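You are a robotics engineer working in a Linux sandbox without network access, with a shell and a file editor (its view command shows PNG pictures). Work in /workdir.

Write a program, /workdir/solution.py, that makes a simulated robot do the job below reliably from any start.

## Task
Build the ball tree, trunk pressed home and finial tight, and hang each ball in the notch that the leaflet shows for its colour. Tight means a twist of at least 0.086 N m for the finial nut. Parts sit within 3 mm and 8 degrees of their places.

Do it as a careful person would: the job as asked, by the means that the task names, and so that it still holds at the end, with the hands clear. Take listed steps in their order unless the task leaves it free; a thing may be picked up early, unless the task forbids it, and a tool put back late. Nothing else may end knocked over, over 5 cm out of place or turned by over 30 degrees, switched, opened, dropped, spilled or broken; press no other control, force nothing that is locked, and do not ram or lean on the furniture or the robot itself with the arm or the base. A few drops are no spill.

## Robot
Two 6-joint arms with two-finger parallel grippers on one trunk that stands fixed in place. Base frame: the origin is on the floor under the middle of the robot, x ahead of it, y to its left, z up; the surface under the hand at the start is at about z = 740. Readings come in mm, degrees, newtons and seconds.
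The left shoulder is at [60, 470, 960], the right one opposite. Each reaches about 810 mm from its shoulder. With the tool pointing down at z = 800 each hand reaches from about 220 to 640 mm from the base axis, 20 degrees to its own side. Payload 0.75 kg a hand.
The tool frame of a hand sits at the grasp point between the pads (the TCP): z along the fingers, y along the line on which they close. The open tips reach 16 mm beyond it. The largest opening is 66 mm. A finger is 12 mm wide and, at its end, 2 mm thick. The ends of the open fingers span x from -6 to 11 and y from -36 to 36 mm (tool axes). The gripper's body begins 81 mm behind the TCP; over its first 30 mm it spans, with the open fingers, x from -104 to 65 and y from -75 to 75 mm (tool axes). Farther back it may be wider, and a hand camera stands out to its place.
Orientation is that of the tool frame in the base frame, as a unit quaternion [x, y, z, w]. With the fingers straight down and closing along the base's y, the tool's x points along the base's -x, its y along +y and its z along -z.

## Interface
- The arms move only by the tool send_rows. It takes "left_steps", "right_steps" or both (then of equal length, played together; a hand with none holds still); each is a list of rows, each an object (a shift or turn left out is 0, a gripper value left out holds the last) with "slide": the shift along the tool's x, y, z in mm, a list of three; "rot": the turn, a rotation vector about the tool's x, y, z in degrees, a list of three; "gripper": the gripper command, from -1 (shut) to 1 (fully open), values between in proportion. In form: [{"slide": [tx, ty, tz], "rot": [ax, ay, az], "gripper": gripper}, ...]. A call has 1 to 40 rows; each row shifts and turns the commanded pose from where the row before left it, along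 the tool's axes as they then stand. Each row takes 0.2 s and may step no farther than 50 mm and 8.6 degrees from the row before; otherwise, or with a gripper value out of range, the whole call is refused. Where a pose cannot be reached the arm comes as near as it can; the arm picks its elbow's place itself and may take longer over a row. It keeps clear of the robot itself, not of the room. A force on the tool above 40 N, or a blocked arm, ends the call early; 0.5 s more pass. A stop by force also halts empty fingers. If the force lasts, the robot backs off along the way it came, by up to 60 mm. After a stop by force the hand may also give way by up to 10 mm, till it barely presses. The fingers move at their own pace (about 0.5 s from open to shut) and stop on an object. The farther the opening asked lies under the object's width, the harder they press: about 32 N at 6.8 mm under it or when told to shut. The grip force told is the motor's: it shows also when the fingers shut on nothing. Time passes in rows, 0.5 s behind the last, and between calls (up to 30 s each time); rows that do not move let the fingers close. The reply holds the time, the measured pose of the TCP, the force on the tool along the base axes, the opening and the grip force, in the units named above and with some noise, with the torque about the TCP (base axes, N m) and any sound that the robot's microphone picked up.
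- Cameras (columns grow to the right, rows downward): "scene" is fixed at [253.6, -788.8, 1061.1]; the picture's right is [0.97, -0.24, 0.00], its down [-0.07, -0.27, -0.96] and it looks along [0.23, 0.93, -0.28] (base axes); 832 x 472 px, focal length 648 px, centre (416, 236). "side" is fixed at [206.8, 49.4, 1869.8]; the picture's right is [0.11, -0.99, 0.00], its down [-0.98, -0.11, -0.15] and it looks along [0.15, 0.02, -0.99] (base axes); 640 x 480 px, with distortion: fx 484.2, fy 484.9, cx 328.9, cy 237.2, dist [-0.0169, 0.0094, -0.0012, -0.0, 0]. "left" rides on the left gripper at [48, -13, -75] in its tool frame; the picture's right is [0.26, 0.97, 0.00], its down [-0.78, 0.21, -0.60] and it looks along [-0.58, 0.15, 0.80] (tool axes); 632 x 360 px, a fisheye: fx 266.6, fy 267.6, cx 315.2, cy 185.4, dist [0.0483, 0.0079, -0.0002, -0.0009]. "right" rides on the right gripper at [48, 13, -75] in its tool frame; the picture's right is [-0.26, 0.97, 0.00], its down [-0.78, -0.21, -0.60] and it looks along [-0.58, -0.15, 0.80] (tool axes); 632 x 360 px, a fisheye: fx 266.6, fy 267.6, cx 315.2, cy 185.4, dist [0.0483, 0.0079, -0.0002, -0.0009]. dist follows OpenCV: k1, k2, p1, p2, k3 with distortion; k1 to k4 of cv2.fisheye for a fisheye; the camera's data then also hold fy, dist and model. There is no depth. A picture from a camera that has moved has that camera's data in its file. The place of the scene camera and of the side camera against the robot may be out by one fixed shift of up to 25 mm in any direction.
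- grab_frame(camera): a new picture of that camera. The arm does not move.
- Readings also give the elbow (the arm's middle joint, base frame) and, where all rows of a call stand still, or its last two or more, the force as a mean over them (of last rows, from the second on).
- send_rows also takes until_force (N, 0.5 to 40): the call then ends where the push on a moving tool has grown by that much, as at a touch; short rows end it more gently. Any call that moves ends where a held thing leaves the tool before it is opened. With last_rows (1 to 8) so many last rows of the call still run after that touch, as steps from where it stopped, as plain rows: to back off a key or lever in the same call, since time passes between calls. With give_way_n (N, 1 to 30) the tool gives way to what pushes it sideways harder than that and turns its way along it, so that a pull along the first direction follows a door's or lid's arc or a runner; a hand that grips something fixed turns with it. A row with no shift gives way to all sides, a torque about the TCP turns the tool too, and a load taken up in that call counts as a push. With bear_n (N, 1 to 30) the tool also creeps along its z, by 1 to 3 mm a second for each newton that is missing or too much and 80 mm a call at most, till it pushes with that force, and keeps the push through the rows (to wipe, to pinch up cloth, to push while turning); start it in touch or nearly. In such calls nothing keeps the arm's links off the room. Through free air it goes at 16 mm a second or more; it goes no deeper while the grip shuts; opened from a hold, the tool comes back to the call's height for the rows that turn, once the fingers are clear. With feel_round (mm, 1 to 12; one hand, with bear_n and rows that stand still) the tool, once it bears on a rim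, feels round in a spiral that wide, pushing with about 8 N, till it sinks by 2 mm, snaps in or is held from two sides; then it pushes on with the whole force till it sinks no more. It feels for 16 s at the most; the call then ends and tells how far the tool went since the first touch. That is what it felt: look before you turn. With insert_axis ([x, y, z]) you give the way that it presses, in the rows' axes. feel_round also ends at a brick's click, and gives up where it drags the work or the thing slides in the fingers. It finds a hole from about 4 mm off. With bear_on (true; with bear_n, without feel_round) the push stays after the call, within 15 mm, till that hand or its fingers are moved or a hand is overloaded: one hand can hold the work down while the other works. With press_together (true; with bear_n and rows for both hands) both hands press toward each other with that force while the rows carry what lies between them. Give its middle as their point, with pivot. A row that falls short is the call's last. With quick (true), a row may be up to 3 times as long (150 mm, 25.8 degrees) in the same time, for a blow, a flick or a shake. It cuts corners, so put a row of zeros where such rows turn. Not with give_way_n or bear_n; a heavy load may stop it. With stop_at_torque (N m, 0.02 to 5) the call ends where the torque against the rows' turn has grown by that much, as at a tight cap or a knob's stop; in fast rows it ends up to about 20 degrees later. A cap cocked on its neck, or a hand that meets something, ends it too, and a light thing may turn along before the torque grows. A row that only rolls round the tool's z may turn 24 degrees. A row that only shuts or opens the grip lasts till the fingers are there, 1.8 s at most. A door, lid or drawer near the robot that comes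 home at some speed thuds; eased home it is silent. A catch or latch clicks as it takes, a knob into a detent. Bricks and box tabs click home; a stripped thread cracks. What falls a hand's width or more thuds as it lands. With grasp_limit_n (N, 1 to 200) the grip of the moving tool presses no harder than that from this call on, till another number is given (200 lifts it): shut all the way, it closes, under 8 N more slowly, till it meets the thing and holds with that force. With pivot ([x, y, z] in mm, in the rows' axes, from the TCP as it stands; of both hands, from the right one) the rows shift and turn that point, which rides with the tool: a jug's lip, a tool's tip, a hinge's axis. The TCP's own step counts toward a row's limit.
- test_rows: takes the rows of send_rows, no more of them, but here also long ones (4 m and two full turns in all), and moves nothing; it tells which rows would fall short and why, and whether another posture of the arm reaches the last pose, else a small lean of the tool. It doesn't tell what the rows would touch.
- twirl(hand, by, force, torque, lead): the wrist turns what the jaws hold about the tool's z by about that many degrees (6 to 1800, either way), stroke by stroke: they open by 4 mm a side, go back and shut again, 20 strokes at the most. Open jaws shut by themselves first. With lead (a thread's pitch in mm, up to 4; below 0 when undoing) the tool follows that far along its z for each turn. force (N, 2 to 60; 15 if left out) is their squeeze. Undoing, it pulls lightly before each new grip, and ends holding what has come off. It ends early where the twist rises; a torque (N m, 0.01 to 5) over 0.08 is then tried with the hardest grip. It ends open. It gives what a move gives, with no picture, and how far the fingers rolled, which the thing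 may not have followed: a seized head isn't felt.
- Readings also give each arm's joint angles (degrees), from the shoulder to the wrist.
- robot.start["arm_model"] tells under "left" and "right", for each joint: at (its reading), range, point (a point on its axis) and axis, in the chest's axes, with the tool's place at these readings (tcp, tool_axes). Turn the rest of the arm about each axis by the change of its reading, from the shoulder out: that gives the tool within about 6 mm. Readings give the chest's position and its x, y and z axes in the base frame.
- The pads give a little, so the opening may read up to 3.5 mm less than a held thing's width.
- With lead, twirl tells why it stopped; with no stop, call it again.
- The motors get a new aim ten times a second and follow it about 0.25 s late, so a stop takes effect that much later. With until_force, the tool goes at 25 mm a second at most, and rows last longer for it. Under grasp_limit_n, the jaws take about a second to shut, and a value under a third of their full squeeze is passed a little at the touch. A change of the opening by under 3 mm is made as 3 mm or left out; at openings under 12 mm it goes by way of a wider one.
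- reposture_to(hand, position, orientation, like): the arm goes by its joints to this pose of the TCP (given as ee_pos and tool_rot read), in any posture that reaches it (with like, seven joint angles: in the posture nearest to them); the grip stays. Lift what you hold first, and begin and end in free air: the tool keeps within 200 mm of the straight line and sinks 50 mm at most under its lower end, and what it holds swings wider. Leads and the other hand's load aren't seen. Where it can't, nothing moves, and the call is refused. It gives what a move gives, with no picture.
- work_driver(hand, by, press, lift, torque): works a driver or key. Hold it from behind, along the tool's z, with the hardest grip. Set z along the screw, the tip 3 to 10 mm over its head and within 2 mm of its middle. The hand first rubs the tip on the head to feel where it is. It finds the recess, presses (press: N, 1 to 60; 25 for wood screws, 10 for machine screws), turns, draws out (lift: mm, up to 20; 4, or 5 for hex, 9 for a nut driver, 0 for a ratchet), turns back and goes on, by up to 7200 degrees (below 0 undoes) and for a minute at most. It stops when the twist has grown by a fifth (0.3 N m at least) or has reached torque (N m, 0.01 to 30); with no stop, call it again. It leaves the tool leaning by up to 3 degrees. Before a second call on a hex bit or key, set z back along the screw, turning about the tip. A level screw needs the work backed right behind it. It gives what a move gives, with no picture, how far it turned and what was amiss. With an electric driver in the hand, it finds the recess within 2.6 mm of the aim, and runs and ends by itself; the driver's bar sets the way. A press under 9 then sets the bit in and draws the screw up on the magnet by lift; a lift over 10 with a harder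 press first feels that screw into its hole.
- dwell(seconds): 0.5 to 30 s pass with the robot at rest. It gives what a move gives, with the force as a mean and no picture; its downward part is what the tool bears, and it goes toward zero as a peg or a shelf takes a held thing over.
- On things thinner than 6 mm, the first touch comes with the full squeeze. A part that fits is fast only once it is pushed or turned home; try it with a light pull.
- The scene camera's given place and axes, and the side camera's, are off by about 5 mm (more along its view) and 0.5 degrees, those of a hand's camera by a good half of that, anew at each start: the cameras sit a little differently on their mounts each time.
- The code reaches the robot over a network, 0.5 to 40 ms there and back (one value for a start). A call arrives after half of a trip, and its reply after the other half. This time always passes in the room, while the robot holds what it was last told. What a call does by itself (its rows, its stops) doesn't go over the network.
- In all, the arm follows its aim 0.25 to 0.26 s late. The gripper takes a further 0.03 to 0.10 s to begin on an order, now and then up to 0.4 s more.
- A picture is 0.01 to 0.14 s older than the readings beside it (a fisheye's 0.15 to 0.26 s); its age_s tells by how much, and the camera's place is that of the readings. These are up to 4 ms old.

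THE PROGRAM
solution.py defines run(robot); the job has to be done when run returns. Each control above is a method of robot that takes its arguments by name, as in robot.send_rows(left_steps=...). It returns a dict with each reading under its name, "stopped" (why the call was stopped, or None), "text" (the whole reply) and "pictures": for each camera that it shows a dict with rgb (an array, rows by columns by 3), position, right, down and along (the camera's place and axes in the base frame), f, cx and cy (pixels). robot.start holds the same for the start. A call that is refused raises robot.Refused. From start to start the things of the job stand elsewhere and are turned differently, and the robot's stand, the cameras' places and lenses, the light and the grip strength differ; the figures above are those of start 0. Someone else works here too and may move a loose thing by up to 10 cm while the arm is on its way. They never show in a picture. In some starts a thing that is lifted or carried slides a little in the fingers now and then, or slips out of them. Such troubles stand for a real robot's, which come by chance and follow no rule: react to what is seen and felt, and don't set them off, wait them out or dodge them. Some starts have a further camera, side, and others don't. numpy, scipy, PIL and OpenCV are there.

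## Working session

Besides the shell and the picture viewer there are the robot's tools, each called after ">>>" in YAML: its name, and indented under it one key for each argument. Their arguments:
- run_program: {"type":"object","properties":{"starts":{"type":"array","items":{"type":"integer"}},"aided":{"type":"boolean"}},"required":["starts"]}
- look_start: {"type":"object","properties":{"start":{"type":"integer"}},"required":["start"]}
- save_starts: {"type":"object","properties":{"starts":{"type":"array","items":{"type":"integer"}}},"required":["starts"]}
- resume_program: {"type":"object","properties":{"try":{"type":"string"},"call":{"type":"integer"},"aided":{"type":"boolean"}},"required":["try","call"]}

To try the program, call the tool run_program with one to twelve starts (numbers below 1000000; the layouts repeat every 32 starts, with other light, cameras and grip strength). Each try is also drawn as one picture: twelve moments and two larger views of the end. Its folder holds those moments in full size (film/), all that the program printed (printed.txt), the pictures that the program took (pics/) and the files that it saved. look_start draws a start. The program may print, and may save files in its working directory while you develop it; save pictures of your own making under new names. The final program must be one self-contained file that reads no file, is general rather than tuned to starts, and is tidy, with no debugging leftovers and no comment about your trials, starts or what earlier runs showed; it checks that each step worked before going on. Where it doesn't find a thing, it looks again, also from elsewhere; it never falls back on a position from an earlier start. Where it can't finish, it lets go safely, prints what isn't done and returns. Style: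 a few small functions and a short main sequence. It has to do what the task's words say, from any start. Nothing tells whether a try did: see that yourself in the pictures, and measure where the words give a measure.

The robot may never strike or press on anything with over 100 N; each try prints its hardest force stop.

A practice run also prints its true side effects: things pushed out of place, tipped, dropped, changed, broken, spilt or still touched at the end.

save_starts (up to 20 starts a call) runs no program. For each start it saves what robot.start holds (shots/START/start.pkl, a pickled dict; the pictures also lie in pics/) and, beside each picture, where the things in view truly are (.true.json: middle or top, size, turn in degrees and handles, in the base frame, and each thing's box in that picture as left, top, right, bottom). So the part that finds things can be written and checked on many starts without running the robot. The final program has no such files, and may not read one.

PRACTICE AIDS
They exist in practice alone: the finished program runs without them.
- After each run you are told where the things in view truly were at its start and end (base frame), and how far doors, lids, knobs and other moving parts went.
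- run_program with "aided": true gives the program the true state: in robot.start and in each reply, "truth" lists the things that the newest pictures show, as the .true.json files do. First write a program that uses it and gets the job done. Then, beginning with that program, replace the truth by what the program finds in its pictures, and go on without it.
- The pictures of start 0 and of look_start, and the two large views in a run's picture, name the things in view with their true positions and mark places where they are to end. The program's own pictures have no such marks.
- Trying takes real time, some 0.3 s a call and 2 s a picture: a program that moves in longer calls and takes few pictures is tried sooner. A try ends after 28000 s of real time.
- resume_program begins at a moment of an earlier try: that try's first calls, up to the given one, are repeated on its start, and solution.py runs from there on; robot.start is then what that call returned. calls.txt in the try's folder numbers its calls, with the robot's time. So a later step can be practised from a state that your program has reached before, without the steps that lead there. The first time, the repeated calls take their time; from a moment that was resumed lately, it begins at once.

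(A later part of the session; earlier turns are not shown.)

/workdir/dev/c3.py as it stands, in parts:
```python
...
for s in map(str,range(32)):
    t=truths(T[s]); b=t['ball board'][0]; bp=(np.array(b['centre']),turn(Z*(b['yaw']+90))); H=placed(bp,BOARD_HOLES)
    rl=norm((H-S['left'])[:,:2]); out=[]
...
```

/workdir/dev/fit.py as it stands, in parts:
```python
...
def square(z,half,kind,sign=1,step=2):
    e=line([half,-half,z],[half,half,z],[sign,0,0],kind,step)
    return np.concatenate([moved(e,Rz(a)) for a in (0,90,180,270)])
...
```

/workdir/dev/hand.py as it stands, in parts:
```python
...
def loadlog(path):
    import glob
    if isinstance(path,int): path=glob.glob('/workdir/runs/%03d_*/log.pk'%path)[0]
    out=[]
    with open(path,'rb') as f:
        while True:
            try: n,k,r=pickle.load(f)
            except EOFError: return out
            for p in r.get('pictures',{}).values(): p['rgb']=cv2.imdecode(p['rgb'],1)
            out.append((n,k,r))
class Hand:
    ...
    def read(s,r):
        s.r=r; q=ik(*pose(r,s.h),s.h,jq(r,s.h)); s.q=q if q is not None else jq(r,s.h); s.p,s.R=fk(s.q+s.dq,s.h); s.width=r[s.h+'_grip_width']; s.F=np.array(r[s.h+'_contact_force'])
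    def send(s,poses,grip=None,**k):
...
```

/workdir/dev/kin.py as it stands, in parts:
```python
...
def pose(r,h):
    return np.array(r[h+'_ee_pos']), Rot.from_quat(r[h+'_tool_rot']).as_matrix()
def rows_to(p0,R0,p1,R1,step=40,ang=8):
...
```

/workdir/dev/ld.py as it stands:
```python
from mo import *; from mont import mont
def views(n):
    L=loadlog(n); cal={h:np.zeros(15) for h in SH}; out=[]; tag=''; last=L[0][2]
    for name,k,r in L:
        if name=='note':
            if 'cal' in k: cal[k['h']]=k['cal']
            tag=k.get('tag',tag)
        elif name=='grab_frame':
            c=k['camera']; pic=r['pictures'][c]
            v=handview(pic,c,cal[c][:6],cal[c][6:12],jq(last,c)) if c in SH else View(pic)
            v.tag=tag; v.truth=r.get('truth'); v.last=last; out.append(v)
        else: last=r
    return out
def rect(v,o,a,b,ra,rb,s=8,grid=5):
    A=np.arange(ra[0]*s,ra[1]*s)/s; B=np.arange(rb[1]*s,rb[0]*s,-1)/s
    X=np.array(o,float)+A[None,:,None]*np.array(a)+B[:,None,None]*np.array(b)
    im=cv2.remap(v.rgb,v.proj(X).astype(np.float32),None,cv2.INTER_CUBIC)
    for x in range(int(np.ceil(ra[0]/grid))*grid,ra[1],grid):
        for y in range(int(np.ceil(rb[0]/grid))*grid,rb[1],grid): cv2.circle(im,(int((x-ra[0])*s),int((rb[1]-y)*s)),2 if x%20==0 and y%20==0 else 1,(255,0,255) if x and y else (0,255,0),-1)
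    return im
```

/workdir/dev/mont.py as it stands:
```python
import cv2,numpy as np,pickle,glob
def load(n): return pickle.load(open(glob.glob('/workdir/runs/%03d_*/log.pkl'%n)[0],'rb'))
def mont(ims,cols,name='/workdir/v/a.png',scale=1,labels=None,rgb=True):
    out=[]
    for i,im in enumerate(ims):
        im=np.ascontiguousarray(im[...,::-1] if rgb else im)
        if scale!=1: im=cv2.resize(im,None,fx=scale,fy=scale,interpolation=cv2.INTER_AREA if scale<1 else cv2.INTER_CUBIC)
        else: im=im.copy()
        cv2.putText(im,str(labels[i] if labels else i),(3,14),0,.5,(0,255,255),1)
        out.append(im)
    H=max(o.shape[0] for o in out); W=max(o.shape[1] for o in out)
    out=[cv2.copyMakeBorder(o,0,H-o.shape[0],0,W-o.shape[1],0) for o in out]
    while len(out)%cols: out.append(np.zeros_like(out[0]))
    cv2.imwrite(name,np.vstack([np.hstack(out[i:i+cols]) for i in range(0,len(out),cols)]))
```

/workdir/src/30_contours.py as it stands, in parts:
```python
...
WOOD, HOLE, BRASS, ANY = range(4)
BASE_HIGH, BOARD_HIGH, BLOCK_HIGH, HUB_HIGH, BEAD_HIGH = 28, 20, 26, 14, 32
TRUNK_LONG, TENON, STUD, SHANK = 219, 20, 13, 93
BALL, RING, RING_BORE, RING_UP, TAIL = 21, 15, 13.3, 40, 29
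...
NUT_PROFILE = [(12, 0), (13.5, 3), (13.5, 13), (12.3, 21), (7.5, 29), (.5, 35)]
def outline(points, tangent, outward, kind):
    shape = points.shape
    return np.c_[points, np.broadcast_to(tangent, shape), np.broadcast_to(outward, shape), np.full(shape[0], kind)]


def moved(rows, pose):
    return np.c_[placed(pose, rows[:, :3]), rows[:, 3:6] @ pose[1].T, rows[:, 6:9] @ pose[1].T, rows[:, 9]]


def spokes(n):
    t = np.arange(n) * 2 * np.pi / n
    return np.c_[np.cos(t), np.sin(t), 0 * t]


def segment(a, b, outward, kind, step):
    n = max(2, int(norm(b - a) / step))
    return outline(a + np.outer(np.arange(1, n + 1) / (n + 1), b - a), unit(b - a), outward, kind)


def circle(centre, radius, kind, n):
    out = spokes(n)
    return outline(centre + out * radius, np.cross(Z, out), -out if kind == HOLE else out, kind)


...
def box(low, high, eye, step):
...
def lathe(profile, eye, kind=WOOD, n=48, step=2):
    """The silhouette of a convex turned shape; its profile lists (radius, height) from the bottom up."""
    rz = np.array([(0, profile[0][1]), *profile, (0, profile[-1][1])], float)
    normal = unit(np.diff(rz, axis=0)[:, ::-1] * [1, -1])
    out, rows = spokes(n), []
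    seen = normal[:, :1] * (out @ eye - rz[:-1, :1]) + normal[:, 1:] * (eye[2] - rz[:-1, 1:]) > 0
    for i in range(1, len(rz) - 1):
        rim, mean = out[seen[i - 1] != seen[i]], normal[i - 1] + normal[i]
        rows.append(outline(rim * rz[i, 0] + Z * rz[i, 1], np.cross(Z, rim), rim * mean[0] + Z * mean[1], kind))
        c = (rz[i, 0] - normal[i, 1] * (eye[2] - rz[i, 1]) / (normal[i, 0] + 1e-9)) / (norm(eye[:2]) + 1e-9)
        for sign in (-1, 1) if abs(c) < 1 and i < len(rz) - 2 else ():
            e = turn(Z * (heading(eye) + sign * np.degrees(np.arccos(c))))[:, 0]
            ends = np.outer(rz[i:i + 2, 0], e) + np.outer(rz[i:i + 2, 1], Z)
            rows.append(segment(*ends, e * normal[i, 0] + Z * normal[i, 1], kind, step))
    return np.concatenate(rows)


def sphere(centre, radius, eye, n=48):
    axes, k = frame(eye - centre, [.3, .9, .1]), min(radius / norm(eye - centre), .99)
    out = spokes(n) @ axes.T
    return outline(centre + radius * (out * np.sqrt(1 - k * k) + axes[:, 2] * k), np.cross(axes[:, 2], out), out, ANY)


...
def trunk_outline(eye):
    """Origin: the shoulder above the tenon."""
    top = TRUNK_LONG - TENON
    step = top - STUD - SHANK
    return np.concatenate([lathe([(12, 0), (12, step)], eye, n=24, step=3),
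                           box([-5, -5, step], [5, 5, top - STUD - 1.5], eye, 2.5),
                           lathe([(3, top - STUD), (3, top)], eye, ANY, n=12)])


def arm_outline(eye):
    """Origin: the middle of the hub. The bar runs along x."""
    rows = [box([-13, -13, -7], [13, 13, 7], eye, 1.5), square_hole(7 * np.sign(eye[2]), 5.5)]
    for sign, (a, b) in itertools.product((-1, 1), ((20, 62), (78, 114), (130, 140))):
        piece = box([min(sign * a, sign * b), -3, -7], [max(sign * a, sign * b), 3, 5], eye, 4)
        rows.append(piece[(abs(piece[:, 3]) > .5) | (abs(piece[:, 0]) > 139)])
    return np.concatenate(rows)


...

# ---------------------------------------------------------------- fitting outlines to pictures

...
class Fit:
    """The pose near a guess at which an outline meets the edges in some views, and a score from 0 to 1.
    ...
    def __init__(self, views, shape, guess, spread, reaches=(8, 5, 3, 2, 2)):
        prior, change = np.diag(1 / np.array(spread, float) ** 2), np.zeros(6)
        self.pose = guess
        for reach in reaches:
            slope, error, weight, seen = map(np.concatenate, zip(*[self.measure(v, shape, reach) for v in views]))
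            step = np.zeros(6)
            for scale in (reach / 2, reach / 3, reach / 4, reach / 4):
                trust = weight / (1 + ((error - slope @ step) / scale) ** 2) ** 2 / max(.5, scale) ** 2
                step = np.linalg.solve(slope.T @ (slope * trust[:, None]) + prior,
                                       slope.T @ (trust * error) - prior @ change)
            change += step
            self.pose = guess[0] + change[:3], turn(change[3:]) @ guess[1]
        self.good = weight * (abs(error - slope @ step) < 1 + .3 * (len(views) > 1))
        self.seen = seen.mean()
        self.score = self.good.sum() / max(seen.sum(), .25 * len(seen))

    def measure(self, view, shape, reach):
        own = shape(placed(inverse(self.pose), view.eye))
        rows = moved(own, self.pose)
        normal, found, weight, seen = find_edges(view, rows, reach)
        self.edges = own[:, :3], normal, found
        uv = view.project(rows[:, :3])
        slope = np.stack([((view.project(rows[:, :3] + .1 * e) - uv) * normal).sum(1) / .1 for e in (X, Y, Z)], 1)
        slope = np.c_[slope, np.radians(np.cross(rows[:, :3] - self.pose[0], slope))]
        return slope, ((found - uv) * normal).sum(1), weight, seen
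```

```bash
cd /workdir/dev; ls ../shots/3 ../shots/3/pics | head -20; python -c "
import json;t=json.load(open('../shots/3/pics/000_right.true.json')); print(str(t)[:500])"; cat > c8.py <<'E'
from lib import *
out=[]
for s in range(0,32,2):
    st=pickle.load(open('../shots/%d/start.pkl'%s,'rb')); out.append(st['pictures']['right' if s%4 else 'left']['rgb'])
mont(out,4,scale=.55)
E
python c8.py
```

```text
../shots/3:
pics
start.pkl

../shots/3/pics:
000_left.json
000_left.png
000_left.true.json
000_right.json
000_right.png
000_right.true.json
000_scene.json
000_scene.png
000_scene.true.json
000_side.json
000_side.png
000_side.true.json
{'time_s': 0.0, 'things': [{'name': 'tree base', 'centre': [479.0, 58.0, 754.0], 'size': [140.0, 140.0, 28.0], 'yaw': -82.0, 'tilt': 0, 'foot_top_z': [740.0, 768.0], 'box': [471, 25, 562, 128]}, {'name': 'notched arm', 'centre': [415.0, 213.0, 747.0], 'size': [280.0, 26.0, 14.0], 'yaw': -1.0, 'tilt': 0, 'foot_top_z': [740.0, 754.0], 'box': [511, -78, 636, 126]}, {'name': 'green bead', 'centre': [292.0, 101.0, 756.0], 'size': [41.0, 41.0, 32.0], 'yaw': -50.0, 'tilt': 0, 'foot_top_z': [740.0, 772.
```

View /workdir/v/a.png

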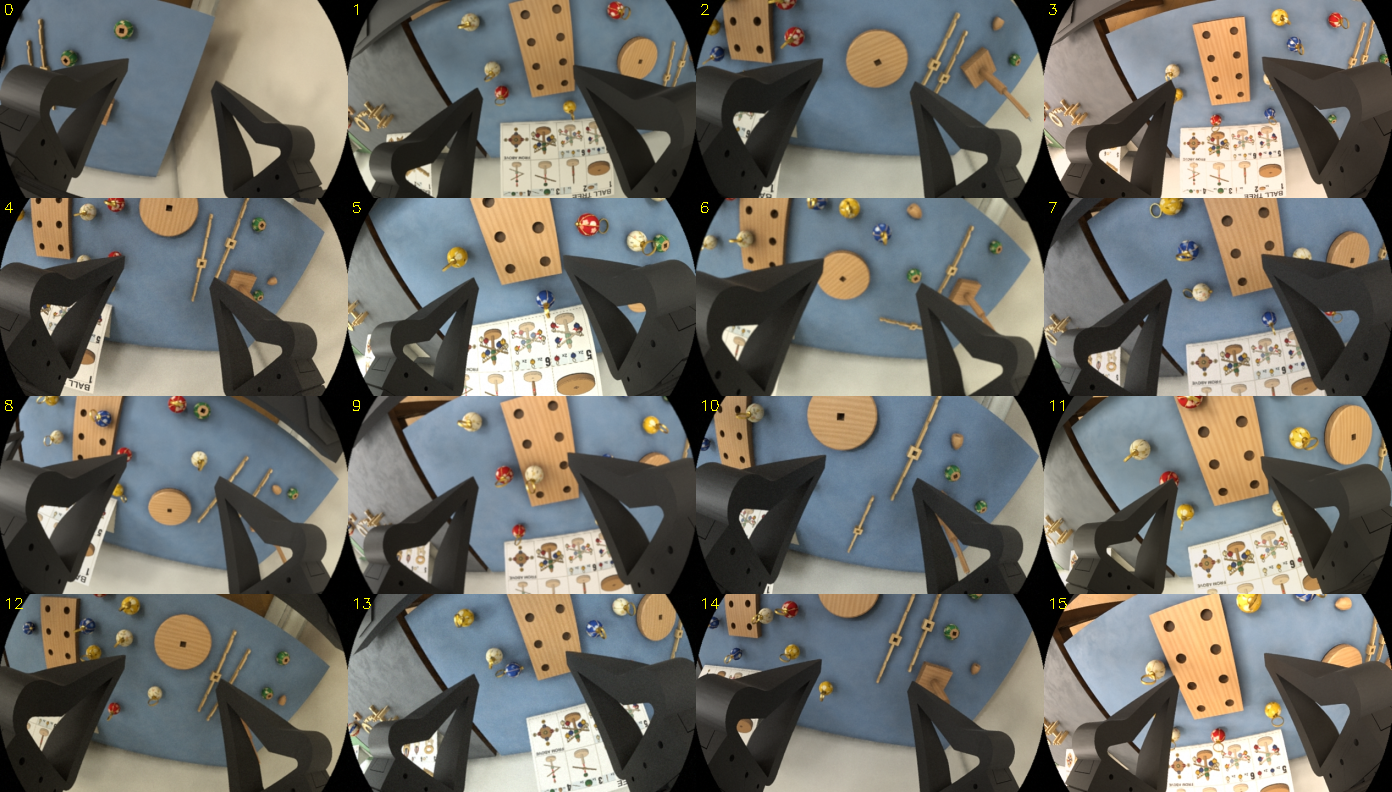

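```bash
cd /workdir; mkdir -p old; cp -r src old/src1; cp dev/lib.py old/lib1.py; mkdir -p old/dev; mv dev/a*.py dev/b*.py dev/c?.py dev/cam.py dev/fit.py dev/hand.py dev/kin.py dev/ld.py dev/mo.py dev/shape.py old/dev/; rm src/*
cat > src/10_geometry.py <<'E'
"""Builds the ball tree and hangs its balls.

Lengths are in mm and angles in degrees. A pose is a 4 x 4 matrix; most functions also take arrays of poses.
"""
import itertools
from functools import cached_property

import cv2
import numpy as np
from scipy.optimize import least_squares
from scipy.spatial import cKDTree
from scipy.spatial.transform import Rotation

X, Y, Z = np.eye(3)
FLAT = X + Y
TABLE = 740.0
inverse = np.linalg.inv


class Trouble(Exception):
    """A step did not work."""


# ---------------------------------------------------------------- geometry

def norm(v):
    return np.sqrt(np.square(v).sum(-1))


def unit(v):
    return np.asarray(v, float) / (norm(v)[..., None] + 1e-12)


def heading(v):
    return np.degrees(np.arctan2(v[..., 1], v[..., 0]))


def angle(a, b):
    return np.degrees(np.arccos(np.clip((unit(a) * unit(b)).sum(-1), -1, 1)))


def at(pose):
    return pose[..., :3, 3]


def axis(pose, k):
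    return pose[..., :3, k]


def shift(v):
    pose = np.tile(np.eye(4), np.shape(v)[:-1] + (1, 1))
    pose[..., :3, 3] = v
    return pose


def turn(vector):
    pose = shift(np.zeros(np.shape(vector)))
    matrices = Rotation.from_rotvec(np.reshape(vector, (-1, 3)), degrees=True).as_matrix()
    pose[..., :3, :3] = matrices.reshape(np.shape(vector) + (3,))
    return pose


def about(line, degrees):
    return turn(np.multiply.outer(degrees, line))


def turn_vector(pose):
    return Rotation.from_matrix(pose[..., :3, :3]).as_rotvec(degrees=True)


def put_at(pose, place):
    return shift(place - at(pose)) @ pose


def frame(z, x):
    """The rotation with this z axis and an x axis near the given one."""
    y = unit(np.cross(z, x))
    pose = shift(0 * y)
    pose[..., :3, :3] = np.stack(np.broadcast_arrays(np.cross(y, unit(z)), y, unit(z)), -1)
    return pose


def placed(pose, points):
    origin = at(pose) if np.ndim(points) == 1 else at(pose)[..., None, :]
    return points @ pose[..., :3, :3].swapaxes(-1, -2) + origin


def product(*sets):
    """Every chain of one pose from each set."""
    poses = np.eye(4)[None]
    for more in sets:
        poses = (poses[:, None] @ np.reshape(more, (-1, 4, 4))).reshape(-1, 4, 4)
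    return poses


def between(a, b, step=25, swing=6):
    """Poses along the straight way from a (left out) to b."""
    spin = turn_vector(inverse(a) @ b)
    n = int(max(norm(at(b) - at(a)) / step, norm(spin) / swing)) + 1
    t = np.arange(1, n + 1) / n
    return shift(np.outer(t, at(b) - at(a))) @ a @ about(spin, t)


def downward(yaw, lean=0, roll=0):
    """Fingers down, leaning toward the heading yaw; without roll the camera is on the lower side."""
    return product(about(Z, yaw), about(Y, 180 - np.array(lean)), about(Z, roll)).squeeze()


def spokes(n):
    return axis(about(Z, np.arange(n) * 360 / n), 0)


# ---------------------------------------------------------------- the arms

SHOULDER = {"left": np.array([60, 470, 960.0]), "right": np.array([60, -470, 960.0])}
JOINT_SIGN = {"left": np.array([-1, 1, 1, -1, 1, -1]), "right": np.ones(6)}
JOINT_LOW = np.array([-120, -90, 27, -150, 10, -163])
JOINT_HIGH = np.array([120, 63, 165, 150, 116, 163])
ELBOW, FOREARM, WRIST = np.array([59.55, 0, 300]), 300.0, 200.0


def elbow_pose(q):
    return about(Z, q[..., 0]) @ about(Y, q[..., 1]) @ shift(ELBOW) @ about(Y, q[..., 2])


def forward(q):
    """The pose of the tool, seen from the shoulder."""
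    wrist = elbow_pose(q) @ shift(Z * FOREARM)
    return wrist @ about(Z, q[..., 3]) @ about(Y, q[..., 4]) @ about(Z, q[..., 5]) @ shift(Z * WRIST)


def backward(pose):
    """The joint angles for a pose seen from the shoulder. Beyond its reach the arm is stretched."""
    w, upper = at(pose) - axis(pose, 2) * WRIST, norm(ELBOW)
    bend = np.arccos(np.clip((norm(w) ** 2 - upper ** 2 - FOREARM ** 2) / (2 * upper * FOREARM), -1, 1))
    rise = np.arctan2(norm(w * FLAT), w[..., 2]) - np.arctan2(FOREARM * np.sin(bend), upper + FOREARM * np.cos(bend))
    bend, rise, crank = np.degrees(bend), np.degrees(rise), heading(ELBOW[::-2])
    wrist = about(Y, -rise - bend) @ about(Z, -heading(w)) @ pose
    return np.stack([heading(w), rise - crank, bend + crank, heading(axis(wrist, 2)), angle(axis(wrist, 2), Z),
                     heading(wrist[..., 2, :2] * [-1, 1])], -1)
E
python - <<'E'
s=open('/workdir/old/src1/30_contours.py').read()
s=s[:s.index('# ---------------------------------------------------------------- fitting')]
s=s.replace("TRUNK_LONG, TENON, STUD, SHANK = 219, 20, 13, 93","TENON, COLLAR, SHANK_TOP, STUD_TOP = 20, 96, 186, 199")
s=s.replace("""rows[:, 3:6] @ pose[1].T, rows[:, 6:9] @ pose[1].T""","""rows[:, 3:6] @ pose[:3, :3].T, rows[:, 6:9] @ pose[:3, :3].T""")
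a=s.index("def spokes"); b=s.index("def segment"); s=s[:a]+s[b:]
s=s.replace("e = turn(Z * (heading(eye) + sign * np.degrees(np.arccos(c))))[:, 0]","e = axis(about(Z, heading(eye) + sign * np.degrees(np.arccos(c))), 0)")
s=s.replace("""    out = spokes(n) @ axes.T
    return outline(centre + radius * (out * np.sqrt(1 - k * k) + axes[:, 2] * k), np.cross(axes[:, 2], out), out, ANY)""","""    out, sight = placed(axes, spokes(n)), axis(axes, 2)
    return outline(centre + radius * (out * np.sqrt(1 - k * k) + sight * k), np.cross(sight, out), out, ANY)""")
a=s.index("    top = TRUNK_LONG"); b=s.index("def arm_outline")
s=s[:a]+"""    return np.concatenate([lathe([(12, 0), (12, COLLAR)], eye, n=24, step=3),
                           box([-5, -5, COLLAR], [5, 5, SHANK_TOP - 1.5], eye, 2.5),
                           lathe([(3, SHANK_TOP), (3, STUD_TOP)], eye, ANY, n=12)])


"""+s[b:]
s+='''def fingertips_outline(_):
    """Origin: the TCP of the open hand."""
    rows = []
    for side in (-1, 1):
        a, b, c, d = np.array([[-1.55, 33, 17.4], [8.9, 33, 17.4], [-12.1, 35.7, -14.6], [15, 48.1, -14.6]]) * [1, side, 1]
        rows += [segment(a, c, Y * side + .3 * X, HOLE, 2.4), segment(b, d, -Y * side - X, HOLE, 2.6),
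                 segment(a, b, -Z, HOLE, 1.3)]
    return np.concatenate(rows)
'''
open('/workdir/src/30_outlines.py','w').write(s)
s=open('/workdir/old/src1/30_contours.py').read()
s='\n\n'+s[s.index('# ---------------------------------------------------------------- fitting'):]
s=s.replace("self.pose = guess[0] + change[:3], turn(change[3:]) @ guess[1]","self.pose = put_at(turn(change[3:]) @ guess, at(guess) + change[:3])").replace("rows[:, :3] - self.pose[0]","rows[:, :3] - at(self.pose)")
open('/workdir/src/32_fit.py','w').write(s)
E
cat > src/20_camera.py <<'E'


# ---------------------------------------------------------------- pictures

CHANNELS = np.array([[1 / 3, 1 / 3, 1 / 3], [1, 0, -1], [-.5, 1, -.5]], np.float32)


def sample(image, uv, outside=0):
    flat = uv.reshape(-1, 2).astype(np.float32)
    padded = np.concatenate([flat, np.zeros((256 - len(flat) % 256, 2), np.float32)]).reshape(-1, 256, 2)
    found = cv2.remap(image, padded, None, cv2.INTER_LINEAR, borderMode=cv2.BORDER_CONSTANT, borderValue=outside)
    return found.reshape(padded.size // 2, -1)[:len(flat)].reshape(uv.shape[:-1] + image.shape[2:])


class View:
    """A picture from a hand's fisheye camera, with the joint readings at which it was taken."""

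    def __init__(self, picture, hand):
        self.focal = np.array([picture["f"], picture["fy"]])
        self.centre = np.array([picture["cx"], picture["cy"]])
        self.bend = np.r_[np.array(picture["dist"])[::-1], 1]
        u, _, v = np.linalg.svd(np.array([picture["right"], picture["down"], picture["along"]]).T)
        camera = shift(np.array(picture["position"]) - SHOULDER[hand.side])
        camera[:3, :3] = u @ v
        self.hand, self.q = hand, backward(camera @ inverse(hand.lens))
        self.place()
        self.rgb = cv2.GaussianBlur(picture["rgb"].astype(np.float32), (0, 0), .6)
        self.channels = self.rgb @ CHANNELS.T
        soft = cv2.GaussianBlur(self.rgb, (0, 0), 1)
        dark = ((soft.max(2) < 75) & (np.ptp(soft, axis=2) < 18)).astype(np.uint8)
        _, label, stats, _ = cv2.connectedComponentsWithStats(dark)
        self.hidden = cv2.dilate(dark * (stats[label, 4] > 1500), np.ones((5, 5), np.uint8)).astype(np.float32)

    def place(self):
        self.tool = self.hand.true_pose(self.q)
        self.camera = self.tool @ self.hand.true_lens()
        self.eye = at(self.camera)

    def project(self, points):
        local = (points - self.eye) @ self.camera[:3, :3]
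        r = norm(local[..., :2]) + 1e-9
        t = np.minimum(np.arctan2(r, local[..., 2]), 1.6)
        return local[..., :2] * (t * np.polyval(self.bend, t * t) / r)[..., None] * self.focal + self.centre
E
cat > src/35_things.py <<'E'


# ---------------------------------------------------------------- the things

def brick(low, high, step=6):
    ticks = [np.linspace(a, b, int((b - a) / step) + 2) for a, b in zip(low, high)]
    return np.stack(np.meshgrid(*ticks), -1).reshape(-1, 3)


def turned(profile, step=5):
    """Points on a turned shape whose profile lists (radius, height)."""
    rz = np.concatenate([np.linspace(a, b, int(norm(np.subtract(b, a)) / step) + 2)
                         for a, b in zip(profile, profile[1:])])
    return np.unique(np.concatenate([spokes(int(r * 6.3 / step) + 1) * r + Z * z for r, z in rz]), axis=0)


def globe(radius):
    return turned(spokes(24)[:13, 1::-1] * radius)


def grips(point, closings, depth, width, forward_of=1.5):
    """Tool poses in a thing's frame that pinch it at a point, so deep in the fingers, and its width there."""
    closings = np.array(closings, float)
    across = frame(closings, np.where(abs(closings[:, 2:]) < .9, Z, X)) @ about(X, 90)
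    poses = product(shift(point), across, about(Y, np.arange(0, 360, 7.5)), shift([-forward_of, 0, -depth]))
    return poses, width


class Kind:
    """What things of one sort have in common: their outline, points on their surface, and where they rest."""

    def __init__(self, name, shape, body, rest, colour="wood"):
        self.name, self.shape, self.body, self.rest, self.colour = name, shape, body, rest, colour


RING_SPOKES = np.roll(spokes(48), 1, axis=1)
BASE = Kind("base", base_outline, turned([(0, 0), (70, 0), (70, -BASE_HIGH)]), BASE_HIGH)
BOARD = Kind("board", board_outline, brick([-135, -66, -BOARD_HIGH], [135, 66, 0], 8), BOARD_HIGH)
BLOCK = Kind("block", block_outline, brick([-45, -45, -BLOCK_HIGH], [45, 45, 0], 8), BLOCK_HIGH)
TRUNK = Kind("trunk", trunk_outline, np.r_[brick([-7, -7, -TENON], [7, 7, 0]), turned([(12, 0), (12, COLLAR), (6, COLLAR)]),
                                           brick([-5, -5, COLLAR], [5, 5, SHANK_TOP]),
                                           turned([(3, SHANK_TOP), (3, STUD_TOP)])], BLOCK_HIGH)
ARM = Kind("arm", arm_outline, np.r_[brick([-140, -3, -7], [140, 3, 5], 7), brick([-13, -13, -7], [13, 13, 7])], 7)
BEAD = Kind("bead", bead_outline, globe(20.3).clip([-21, -21, -16], [21, 21, 16]), 16, "green")
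NUT = Kind("finial", nut_outline, turned([(0, 0)] + NUT_PROFILE) - 14 * Z, 14)
BALL_BODY = np.r_[globe(BALL) - Z * RING_UP, RING_SPOKES[::2] * RING + 2 * X, RING_SPOKES[1::2] * RING - 2 * X,
                  [-Z * (RING_UP + TAIL), -Z * (RING_UP + TAIL - 4)]]
BALLS = {colour: Kind(colour + " ball", ball_outline, BALL_BODY, RING_UP + TAIL, colour)
         for colour in ("red", "blue", "cream", "yellow")}


class Thing:
    """A thing with its pose. It moves with its holder, which is another thing or a hand."""

    def __init__(self, kind, pose):
        self.kind, self.holder, self.local = kind, None, pose

    @property
    def pose(self):
        return self.local if self.holder is None else self.holder.pose @ self.local

    @pose.setter
    def pose(self, pose):
        self.local = pose if self.holder is None else inverse(self.holder.pose) @ pose

    def give_to(self, holder):
        pose, self.holder = self.pose, holder
        self.pose = pose

    @property
    def points(self):
        return placed(self.pose, self.kind.body)


class Room:
    """Tells how far points are from the table, the robot's trunk and two sets of obstacles."""

    PLATFORM = np.array([185, 900])
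    DOUBT = 5

    def __init__(self, rough=(), exact=()):
        self.sets = [(cKDTree(np.concatenate(points)), doubt)
                     for points, doubt in ((rough, self.DOUBT), (exact, 0)) if len(points)]

    def distance(self, points):
        beyond = points[..., ::2] - self.PLATFORM
        found = [points[..., 2] - TABLE, norm(beyond.clip(0))]
        found += [tree.query(points, distance_upper_bound=90)[0] - doubt for tree, doubt in self.sets]
        return np.min(found, 0)
E
cat > src/40_hand.py <<'E'


# ---------------------------------------------------------------- moving a hand

LENS_AXES = np.array([[-.2551, .9669, -.0004], [-.7754, -.2048, -.5973], [-.5776, -.1521, .802]]).T
FRICTION = np.array([.3, .62, .42, .1, .1, .25])
OPEN = 66.0
# Spheres (x, y, z, radius) that stand for a finger, counted from its inner face, and for the gripper's body.
FINGER = np.array([(x, r + z * (z < 0) / -9, z, r) for z, r, xs in (
    (15, 1.5, (0, 7.5)), (9, 2.5, (-1, 7.5)), (1, 4, (-2, 3, 8)), (-9, 6.5, (-3, 8)), (-21, 9, (-6, 9)),
    (-34, 11, (-10, 2, 15)), (-47, 11, (-14, 2, 20)), (-60, 12, (-8, 12))) for x in xs])
BODY = np.array([(x, y, -83, 17) for x in (-11, 11) for y in range(-63, 64, 18)]
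                + [(32, 11, -78, 15), (50, 11, -76, 21), (-12, -8, -112, 32), (-12, 8, -112, 32), (-55, 0, -118, 27)]
                + [(x, y, -112, 25) for x in (-85, -108) for y in (-11, 11)] + [(0, 0, -155, 44), (0, 0, -200, 44)])


class Hand:
    """An arm with its gripper and camera. Poses are true ones: the errors of the readings are taken out."""

    def __init__(self, robot, side):
        self.robot, self.side = robot, side
        self.mirror = np.array([1, -1 if side == "left" else 1, 1])
        self.lens = shift(self.mirror * [48.65, 12.47, -74.24]) @ frame(
            self.mirror * LENS_AXES[:, 2], self.mirror * LENS_AXES[:, 0] * self.mirror[1])
        self.errors = np.zeros(15)
        self.sag = np.zeros(6)
        self.load = None
        self.read(robot.start)
        self.command = self.reading

    @property
    def shoulder(self):
        return SHOULDER[self.side] + self.errors[6:9]

    @property
    def pose(self):
        return self.true_pose(self.q)

    def true_pose(self, q):
        return shift(self.shoulder) @ forward(q + self.errors[:6])

    def true_lens(self):
        return put_at(turn(self.errors[12:]) @ self.lens, at(self.lens) + self.errors[9:12])

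    def joints(self, poses):
        return backward(shift(-self.shoulder) @ poses) - self.errors[:6]

    def slack(self, poses):
        """By how many degrees the joints stay within their limits."""
        q = self.joints(poses)
        return np.minimum(q - JOINT_LOW, JOINT_HIGH - q).min(-1)

    def bearing(self, point):
        return heading(point - self.shoulder)

    def range(self, point):
        return norm((point - self.shoulder) * FLAT)

    def clearance(self, poses, opening, room, load=()):
        """The least gap between the room and the arm, with the points that it carries."""
        finger = FINGER + [0, opening / 2, 0, 0]
        spheres = np.r_[finger, finger * [1, -1, 1, 1], BODY * np.r_[self.mirror, 1],
                        np.c_[np.reshape(load, (-1, 3)), np.full(len(load), 3)]]
        elbow = shift(self.shoulder) @ elbow_pose(self.joints(poses) + self.errors[:6])
        forearm = placed(elbow, np.outer(np.arange(0, FOREARM, 45), Z))
        return np.minimum((room.distance(placed(poses, spheres[:, :3])) - spheres[:, 3]).min(-1),
                          room.distance(forearm).min(-1) - 45)

    def read(self, reply):
        self.reading = shift(reply[self.side + "_ee_pos"] - SHOULDER[self.side])
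        self.reading[:3, :3] = Rotation.from_quat(reply[self.side + "_tool_rot"]).as_matrix()
        self.q = backward(self.reading)
        self.width = reply[self.side + "_grip_width"]
        self.force = np.array(reply[self.side + "_contact_force"])
        self.twist = reply[self.side + "_torque"] @ axis(self.reading, 2)
        self.reply = reply

    def follows(self, q, command):
        """Where friction lets joints at q come to rest under a commanded pose."""
        aim = backward(command) + self.sag
        return np.clip(q, aim - FRICTION, aim + FRICTION)

    def send(self, commands, opening=None, free=True, **options):
        """Sends commanded poses as rows. Moves in free air refine what is known of the sag."""
        poses, expected = [self.command], self.q
        for command in commands:
            poses += list(between(poses[-1], command, 48, 8.3))
            expected = self.follows(expected, command)
        steps = inverse(poses[:-1]) @ poses[1:]
        rows = [{"slide": at(step).tolist(), "rot": turn_vector(step).tolist()} for step in steps]
        if opening is not None:
            rows[0]["gripper"] = float(np.clip(2 * opening / OPEN - 1, -1, 1))
        for i in range(0, len(rows), 40):
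            self.read(self.robot.send_rows(**{self.side + "_steps": rows[i:i + 40]}, **options))
            if self.reply["stopped"]:
                self.command = self.reading
                raise Trouble("the %s hand was %s" % (self.side, self.reply["stopped"]))
        self.command = poses[-1]
        if free:
            self.sag += .6 * np.clip(self.q - expected, -1.5, 1.5)

    def track(self, path, **options):
        """Follows joint readings, each commanded ahead by the friction that will hold it back."""
        q, way, commands = self.q, np.zeros(6), []
        for i, goal in enumerate(path):
            ahead = path[min(i + 2, len(path) - 1)] - q
            way = np.where(abs(ahead) > .12, np.sign(ahead), way)
            commands.append(forward(goal - self.sag + way * FRICTION))
            q = goal
        self.send(commands + commands[-1:], **options)

    def line(self, *poses, step=20, **options):
        """Moves straight through the poses."""
        path = np.concatenate([between(a, b, step) for a, b in zip((self.pose,) + poses, poses)])
        if self.slack(path).min() < -3:
            raise Trouble("the %s hand cannot reach there" % self.side)
        self.track(self.joints(path), **options)

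    def trim(self, goal, point=0 * Z, within=.7):
        """Brings a point of the tool to the goal by shifts alone, which are finer than turns."""
        for _ in range(4):
            if norm(placed(self.pose, point) - goal) < within:
                return
            command = self.command
            for _ in range(30):
                miss = goal - placed(self.true_pose(self.follows(self.q, command)), point)
                command = shift(.6 * miss) @ command
            self.send([*between(self.command, command, 3), command])

    def raised(self, q, height):
        """Joint readings like these that have the TCP at least about this high."""
        pose = self.true_pose(q)
        wrist = placed(pose, -Z * WRIST) - self.shoulder + Z * max(height - at(pose)[2], 0)
        reach = min(norm(wrist * FLAT), np.sqrt(max(590 ** 2 - wrist[2] ** 2, 1)))
        arm = self.joints(shift(self.shoulder + unit(wrist * FLAT) * reach + Z * (wrist[2] + WRIST)))[:3]
        pitch = q[4] + (q[1:3] - arm[1:]).sum() * np.cos(np.radians(q[3]))
        return np.clip(np.r_[arm, q[3], pitch, q[5]], JOINT_LOW, JOINT_HIGH)

    def travel(self, goal, room, opening=None):
        """Goes to a pose by the lowest way that is free."""
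        end, best = self.joints(goal), (-np.inf, None)
        load = () if self.load is None else placed(self.load.local, self.load.kind.body[::3])
        for height in (0, 860, 900, 950, 1000, 1050, 1100, 1160, 1230):
            stops = [self.q, self.raised(self.q, height), self.raised(end, height), end]
            path = np.concatenate([np.linspace(a, b, int(max(abs(b - a) / [4, 3, 4, 7, 7, 7])) + 2)
                                   for a, b in zip(stops, stops[1:]) if abs(b - a).max() > .5] + [[end]])
            fine = np.insert(path, range(1, len(path)), (path[1:] + path[:-1]) / 2, 0)
            poses = self.true_pose(fine)
            gaps = self.clearance(poses, max(opening or 0, self.width), room, load)
            wanted = np.minimum(*[gaps[i] - 2 + .1 * norm(at(poses) - at(poses[i])) for i in (0, -1)]).clip(None, 22)
            best = max(best, ((gaps - wanted).min(), path), key=lambda option: option[0])
            if best[0] >= 0:
                break
        if best[0] < -12:
            raise Trouble("the %s hand finds no free way" % self.side)
        self.track(best[1], opening=opening)

    def grip(self, opening, force=200):
        self.send([self.command] * 3, opening, free=False, grasp_limit_n=force)

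    def look(self):
        self.read(self.robot.dwell(seconds=.5))
        return View(self.robot.grab_frame(camera=self.side)["pictures"][self.side], self)

    def facing(self, target, turns, distance):
        """The poses with these orientations from which the camera sees the target between the fingers."""
        sight = unit([-.36, -self.mirror[1] * .12, .92])
        return shift(target) @ turns @ shift(-at(self.lens) - np.multiply.outer(distance, sight))

    def over(self, bearing, radius, height, lean=0):
        return put_at(downward(bearing, lean), self.shoulder * FLAT + placed(about(Z, bearing), [radius, 0, height]))
E
cat > dev/lib.py <<'E'
import glob,pickle,time,sys,os,json
for _f in sorted(glob.glob('/workdir/src/*.py')): exec(compile(open(_f).read(),_f,'exec'))
from mont import mont
np.set_printoptions(suppress=True,precision=1,linewidth=200)
class Logged:
    def __init__(s,robot):
        s._r=robot; s.start=robot.start; s.Refused=robot.Refused; s._f=open('log.pk','wb'); s.n=0; s._w('start',{},robot.start); s.truth=robot.start.get('truth'); s.out=open('out.txt','w'); s.t=0
    def _w(s,name,k,r):
        r=dict(r); r['pictures']={c:dict(p,rgb=cv2.imencode('.png',p['rgb'])[1]) for c,p in r['pictures'].items()}
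        pickle.dump((name,k,r),s._f); s._f.flush()
    def note(s,**k): pickle.dump(('note',k,{}),s._f)
    def say(s,*a): print('[%d]'%s.n,*a,file=s.out,flush=True)
    def __getattr__(s,name):
        def call(**k):
            r=getattr(s._r,name)(**k); s.n+=1; s._w(name,k,r); s.truth=r.get('truth') or s.truth; s.t=r.get('time',s.t)
            if r.get('stopped'): s.say('STOP',r['stopped'])
            return r
        return call
def rundir(n): return glob.glob('/workdir/runs/%03d_*'%n)[0] if isinstance(n,int) else '/workdir/runs/%03d_start%d'%n
def loadlog(n):
    out=[]
    with open(rundir(n)+'/log.pk','rb') as f:
        while True:
            try: n,k,r=pickle.load(f)
            except EOFError: return out
            for p in r.get('pictures',{}).values(): p['rgb']=cv2.imdecode(p['rgb'],1)
            out.append((n,k,r))
class Stub: pass
def views(n,cal=True):
    L=loadlog(n); rb=Stub(); rb.start=L[0][2]; H={h:Hand(rb,h) for h in SHOULDER}; out=[]; tag=''; last=L[0][2]; i=0
    for name,k,r in L[1:]:
        if name=='note':
            if 'cal' in k and cal: H[k['h']].errors=k['cal']
            tag=k.get('tag',tag); continue
        i+=1
        if name=='grab_frame':
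            c=k['camera']; pic=r['pictures'][c]; v=View(pic,H[c])
            v.pic=pic; v.tag=tag; v.truth=r.get('truth'); v.last=last; v.n=i; v.cam=c; out.append(v)
        elif 'time' in r: last=r
    for v in out: v.place()
    return out
def overlay(v,items,scale=2,crop=None):
    im=cv2.resize(v.rgb.clip(0,255).astype(np.uint8),None,fx=scale,fy=scale,interpolation=cv2.INTER_CUBIC); U=[]
    for shape,pose in items:
        uv=v.project(placed(pose,shape(placed(inverse(pose),v.eye))[:,:3])); U.append(uv)
        for u in uv: cv2.circle(im,tuple(np.round(((u+.5)*scale-.5)*8).astype(int).clip(-99999,99999).tolist()),5,(255,0,255),-1,cv2.LINE_AA,3)
    if crop:
        U=np.concatenate(U); lo=np.clip(U.min(0)-crop,0,[600,330]); hi=np.maximum(U.max(0)+crop,lo+20); a=(lo*scale).astype(int); b=(hi*scale).astype(int); im=im[a[1]:b[1],a[0]:b[0]]
    return im
def rect(v,o,a,b,ra,rb,s=8,grid=5):
    A=np.arange(ra[0]*s,ra[1]*s)/s; B=np.arange(rb[1]*s,rb[0]*s,-1)/s
    P=np.array(o,float)+A[None,:,None]*np.array(a)+B[:,None,None]*np.array(b)
    im=cv2.remap(v.pic['rgb'],v.project(P).astype(np.float32),None,cv2.INTER_CUBIC)
    for x in range(int(np.ceil(ra[0]/grid))*grid,ra[1],grid):
        for y in range(int(np.ceil(rb[0]/grid))*grid,rb[1],grid): cv2.circle(im,(int((x-ra[0])*s),int((rb[1]-y)*s)),2 if x%(4*grid)==0 and y%(4*grid)==0 else 1,(255,0,255) if x and y else (0,255,0),-1)
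    return im
def brief(T,*names):
    return '; '.join('%s %s y%d t%d'%(t['name'],np.int_(t['centre']),t['yaw'],t['tilt']) for t in T or [] if any(n in t['name'] for n in names))
def show(p): return '%s x%.1f z(%.0f>%.1f)'%(at(p),heading(axis(p,0)),heading(axis(p,2)),angle(axis(p,2),Z))
TRUTH0=json.load(open('/workdir/truth0.json'))
def true_things(T):
    """things at their true poses (lying balls: the sphere only roughly)"""
    out=[]
    for t in T:
        n=t['name']; c=np.array(t['centre']); R=about(Z,t['yaw'])
        if n=='tree base': out.append(Thing(BASE,shift(c+Z*14)@R))
        if n=='ball board': out.append(Thing(BOARD,shift(c+Z*10)@R@about(Z,90)))
        if n=='tree trunk':
            out.append(Thing(TRUNK,shift(c-Z*90)@R))
            if c[2]<857: out.append(Thing(BLOCK,shift(c-Z*90)@R))
        if n=='notched arm': out.append(Thing(ARM,shift(c)@R))
        if n=='green bead': out.append(Thing(BEAD,shift(c)@R))
        if n=='finial nut': out.append(Thing(NUT,shift(c)@R@about(Y,t['tilt'])@shift(-Z*3.5)))
        if n.endswith(' ball'):
            R=R@(about(X,t['tilt']) if 80<t['tilt']<104 else about(Y,t['tilt'])); out.append(Thing(BALLS[n.split()[0]],shift(c)@R@shift(Z*27)))
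    return out
class Replay:
    """answers the first n calls from a log, then hands over to the robot"""
    def __init__(s,log,n,robot=None):
        s.L=[l for l in loadlog(log) if l[0]!='note']; s.start=s.L[0][2]; s.n=n; s.i=0; s.robot=robot; s.Refused=robot.Refused if robot else KeyError; s.warned=False
    def __getattr__(s,name):
        def call(**k):
            if s.i>=s.n:
                if s.robot is None: raise SystemExit('log ends')
                return getattr(s.robot,name)(**k)
            s.i+=1; n,k0,r=s.L[s.i]
            if n!=name: raise SystemExit('call %d differs: %s, was %s'%(s.i,name,n))
            if repr(k)!=repr(k0) and not s.warned: s.warned=True; print('call %d has other arguments'%s.i)
            return r
        return call
E
cd dev; python -c "
from lib import *
q=np.array([[10,20,90,30,60,-40.],[-50,5,120,-80,30,150]]); print(backward(forward(q)))
L=loadlog(22); rb=Stub(); rb.start=L[0][2]
for h in SHOULDER:
    x=Hand(rb,h); print(x.q, L[0][2][h+'_joint angles']); v=View(L[0][2]['pictures'][h],x); print(v.q); v.hidden*=0; f=Fit([v],fingertips_outline,v.tool,[3,3,3,.3,.3,.3],(16,12,8,5,3,2,2)); print(f.score,at(inverse(v.tool)@f.pose))
T=true_things(TRUTH0['4']); print([(t.kind.name,len(t.kind.body)) for t in T])
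g,w=grips(0*Z,RING_SPOKES,6,30); print(g.shape, g[0],g[5*48+3])
room=Room([t.points for t in T]); P=shift([400,0,830])@g; t=time.time(); c=x.clearance(P,40,room); print(time.time()-t,(c>0).sum(),(x.slack(P)>0).sum())
"
```

```text
[[ 10.  20.  90.  30.  60. -40.]
 [-50.   5. 120. -80.  30. 150.]]
[-29.3  14.7  83.   -0.1  83.7 -29.1] [29.3, 14.7, 0.0, 83.1, 0.0, 83.6, 29.1]
[-29.3  14.8  82.7  -0.   83.8 -29.2]
1.0 [ 1.2 -1.2 -0.1]
[61.3 21.1 62.3 -0.1 97.7 61. ] [61.3, 21.2, 0.0, 62.2, 0.0, 97.7, 61.0]
[61.3 21.2 62.2 -0.  97.8 61.1]
0.9142857142857143 [-4.2 -2.8  3.8]
[('base', 1248), ('arm', 396), ('bead', 404), ('red ball', 465), ('red ball', 465), ('cream ball', 465), ('cream ball', 465), ('arm', 396), ('bead', 404), ('blue ball', 465), ('blue ball', 465), ('yellow ball', 465), ('yellow ball', 465), ('trunk', 605), ('block', 845), ('finial', 169), ('board', 2520)]
(2304, 4, 4) [[ 0.   0.  -1.   6. ]
 [ 0.   1.   0.  -0. ]
 [ 1.   0.   0.  -1.5]
 [ 0.   0.   0.   1. ]] [[ 0.4  0.  -0.9  5. ]
 [-0.6  0.8 -0.2  2.2]
 [ 0.7  0.6  0.3 -2.9]
 [ 0.   0.   0.   1. ]]
0.67305588722229 404 493
```

```bash
cd /workdir; cat >> src/40_hand.py <<'E'

    def viewpoint(self, target, room, others=()):
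        """A free pose near by that shows the target from the side, and not as the other views do."""
        turns = downward(self.bearing(target) + np.arange(0, 360, 20), (0, 15, 30, 45), (0, 60, -60))
        poses = np.concatenate([self.facing(target, turns, distance) for distance in (175, 215, 270)])
        poses = poses[self.slack(poses) > 3]
        sights = placed(poses, at(self.lens)) - target
        cost = (abs(self.joints(poses) - self.q) @ [.3, .3, .3, .1, .1, .1] + .4 * norm(sights)
                + abs(angle(sights, Z) - 38))
        for view in others:
            cost += 2 * np.maximum(45 - angle(sights, view.eye - target), 0)
        for i in np.argsort(cost)[:200]:
            line = target + np.outer(np.arange(60, 160, 10), unit(sights[i]))
            if self.clearance(poses[i], OPEN, room) > 22 and room.distance(line).min() > 2:
                return poses[i]
        raise Trouble("the %s hand gets no view of it" % self.side)
E
cat > solution.py <<'E'
import sys; sys.path.insert(0,'/workdir/dev')
from lib import *
SURVEY={'left':[(b,r,1045,l) for b,r,l in ((35,290,-15),(35,480,-5),(0,480,-5),(0,290,-15),(-35,290,-15),(-35,480,-5),(-65,480,-5))],
        'right':[(b,r,1045,l) for b,r,l in ((0,290,-15),(5,480,-5),(35,480,-5),(40,330,-15),(65,480,-5))]}
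def run(robot):
    robot=Logged(robot); say=robot.say; T=true_things(TRUTH0[str(int(os.getcwd().split('start')[-1])%32)] if 'start' in os.getcwd() else robot.start['truth'])
    if 'start' not in os.getcwd():
        key=lambda t:(t['name'],tuple(t['centre'])); have={key(t) for t in robot.start['truth']}
        T=true_things(max(TRUTH0.values(),key=lambda L:len(have&{key(t) for t in L})))
    H={h:Hand(robot,h) for h in SHOULDER}; high=Room([brick([200,-700,955],[800,900,960],15)])
    def park(x,room): x.travel(x.over(20 if x.side=='left' else -10,260,1090),room)
    for x in H.values(): x.line(shift(Z*25)@x.pose); park(x,high)
    for h,kind in (('left',BASE),('right',BOARD)):
        x=H[h]; robot.note(tag='survey')
        for a in SURVEY[h]: x.travel(x.over(*a),high); x.look()
        c=at([t for t in T if t.kind is kind][0].pose); az=x.bearing(c); robot.note(tag='cal')
        for da,lean,roll in ((0,0,0),(0,25,0),(40,15,0),(60,0,30),(0,20,70),(0,20,-70),(-60,0,-30),(-40,15,0),(0,-12,0)):
            P=x.facing(c,downward(az+da,lean,roll),np.arange(280,480,15.)); P=P[(x.slack(P)>2)&(x.clearance(P,OPEN,high)>22)]
            if len(P): x.travel(P[0],high); x.look()
            else: say('skip',h,da,lean,roll)
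        park(x,high)
    room=Room([t.points for t in T]+[brick([770,-480,740],[775,150,1000],15)]); Room.DOUBT=20; room=Room([t.points for t in T]+[brick([790,-480,740],[795,150,1000],15)])
    for h,x in H.items():
        mine=[t for t in T if t.kind not in (BASE,BOARD,BLOCK) and (h=='left')==(H['left'].range(at(t.pose))<max(620,H['right'].range(at(t.pose))))]
        for t in sorted(mine,key=lambda t:x.bearing(at(t.pose))):
            ball='ball' in t.kind.name; c=placed(t.pose,-Z*27) if ball else placed(t.pose,Z*110) if t.kind is TRUNK else at(t.pose); V=[]; robot.note(tag=t.kind.name,c=c)
            try:
                for i in range(2 if ball or t.kind is NUT else 1): x.travel(x.viewpoint(c,room,V),room); V.append(x.look())
            except Trouble as e: say(t.kind.name,c,e)
        park(x,room)
    say('time',robot.t)
E
```

```text
(no output)
```

>>> run_program:
  starts: [0,13]
  aided: true

```text
start 0: the program ran to its end; ended at 307 s after 164 calls; force stops 0; side effects: none; picture: runs/023_start0/film.png
truly, at the start (base frame, mm): tree base middle [445.0, 133.0, 754.0], turned 52.0 degrees; notched arm middle [550.0, 317.0, 747.0], turned -4.0 degrees; green bead middle [358.0, 599.0, 756.0], turned 0.0 degrees; red ball middle [347.0, -317.0, 759.0], turned -9.0 degrees; red ball middle [592.0, -234.0, 782.0], turned 126.0 degrees; cream ball middle [530.0, 30.0, 758.0], turned 6.0 degrees; cream ball middle [318.0, -234.0, 757.0], turned -145.0 degrees; notched arm middle [493.0, 376.0, 747.0], turned 0.0 degrees; green bead middle [443.0, 467.0, 756.0], turned 140.0 degrees; blue ball middle [443.0, -19.0, 782.0], turned -77.0 degrees; blue ball middle [606.0, 5.0, 782.0], turned 157.0 degrees; yellow ball middle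 [722.0, 119.0, 782.0], turned -9.0 degrees; yellow ball middle [643.0, -120.0, 782.0], turned -139.0 degrees; tree trunk middle [582.0, 536.0, 856.0], turned -104.0 degrees; finial nut middle [337.0, 286.0, 753.0], turned -167.0 degrees; ball board middle [463.0, -112.0, 750.0], turned -92.0 degrees
truly, at the end (base frame, mm): tree base middle [445.0, 133.0, 754.0], turned 52.0 degrees; notched arm middle [550.0, 317.0, 747.0], turned -4.0 degrees; green bead middle [358.0, 599.0, 756.0], turned 0.0 degrees; red ball middle [347.0, -317.0, 759.0], turned -9.0 degrees; red ball middle [592.0, -234.0, 782.0], turned 126.0 degrees; cream ball middle [530.0, 30.0, 758.0], turned 6.0 degrees; cream ball middle [318.0, -234.0, 757.0], turned -145.0 degrees; notched arm middle [493.0, 376.0, 747.0], turned 0.0 degrees; green bead middle [443.0, 467.0, 756.0], turned 140.0 degrees; blue ball middle [443.0, -19.0, 782.0], turned -77.0 degrees; blue ball middle [606.0, 5.0, 782.0], turned 157.0 degrees; yellow ball middle [722.0, 119.0, 782.0], turned -9.0 degrees; yellow ball middle [643.0, -120.0, 782.0], turned -139.0 degrees; tree trunk middle [582.0, 536.0, 856.0], turned -104.0 degrees; finial nut middle [337.0, 286.0, 753.0], turned -167.0 degrees; trunk block middle [582.0, 536.0, 753.0], turned -104.0 degrees

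start 13: the program ran to its end; ended at 297 s after 164 calls; force stops 0; side effects: none; picture: runs/023_start13/film.png
truly, at the start (base frame, mm): tree base middle [409.0, 213.0, 754.0], turned -64.0 degrees; notched arm middle [429.0, 371.0, 747.0], turned 179.0 degrees; green bead middle [407.0, 612.0, 756.0], turned 13.0 degrees; red ball middle [625.0, -61.0, 756.0], turned 180.0 degrees; red ball middle [469.0, -181.0, 782.0], turned 172.0 degrees; cream ball middle [596.0, 224.0, 782.0], turned -75.0 degrees; cream ball middle [301.0, -200.0, 757.0], turned -103.0 degrees; notched arm middle [417.0, 449.0, 747.0], turned 4.0 degrees; green bead middle [331.0, 683.0, 756.0], turned -9.0 degrees; blue ball middle [603.0, -154.0, 782.0], turned -18.0 degrees; blue ball middle [386.0, -181.0, 782.0], turned -85.0 degrees; yellow ball middle [305.0, 45.0, 782.0], turned -5.0 degrees; yellow ball middle [522.0, 39.0, 782.0], turned 137.0 degrees; tree trunk middle [566.0, 599.0, 856.0], turned -53.0 degrees; finial nut middle [406.0, 514.0, 753.0], turned -33.0 degrees; ball board middle [420.0, -60.0, 750.0], turned -90.0 degrees
truly, at the end (base frame, mm): tree base middle [409.0, 213.0, 754.0], turned -64.0 degrees; notched arm middle [429.0, 371.0, 747.0], turned 179.0 degrees; green bead middle [407.0, 612.0, 756.0], turned 13.0 degrees; red ball middle [625.0, -61.0, 756.0], turned 180.0 degrees; red ball middle [469.0, -181.0, 782.0], turned 172.0 degrees; cream ball middle [596.0, 224.0, 782.0], turned -75.0 degrees; cream ball middle [301.0, -200.0, 757.0], turned -103.0 degrees; notched arm middle [417.0, 449.0, 747.0], turned 4.0 degrees; green bead middle [331.0, 683.0, 756.0], turned -9.0 degrees; blue ball middle [603.0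, -154.0, 782.0], turned -18.0 degrees; blue ball middle [386.0, -181.0, 782.0], turned -85.0 degrees; yellow ball middle [305.0, 45.0, 782.0], turned -5.0 degrees; yellow ball middle [522.0, 39.0, 782.0], turned 137.0 degrees; tree trunk middle [566.0, 599.0, 856.0], turned -53.0 degrees; finial nut middle [406.0, 514.0, 753.0], turned -33.0 degrees; trunk block middle [566.0, 599.0, 753.0], turned -53.0 degrees
```

```bash
cd /workdir; cat runs/023*/out.txt | cut -c1-200
```

```text
[92] skip right 0 -12 0
[164] time 306.8
[92] skip right 0 -12 0
[164] time 296.9
```

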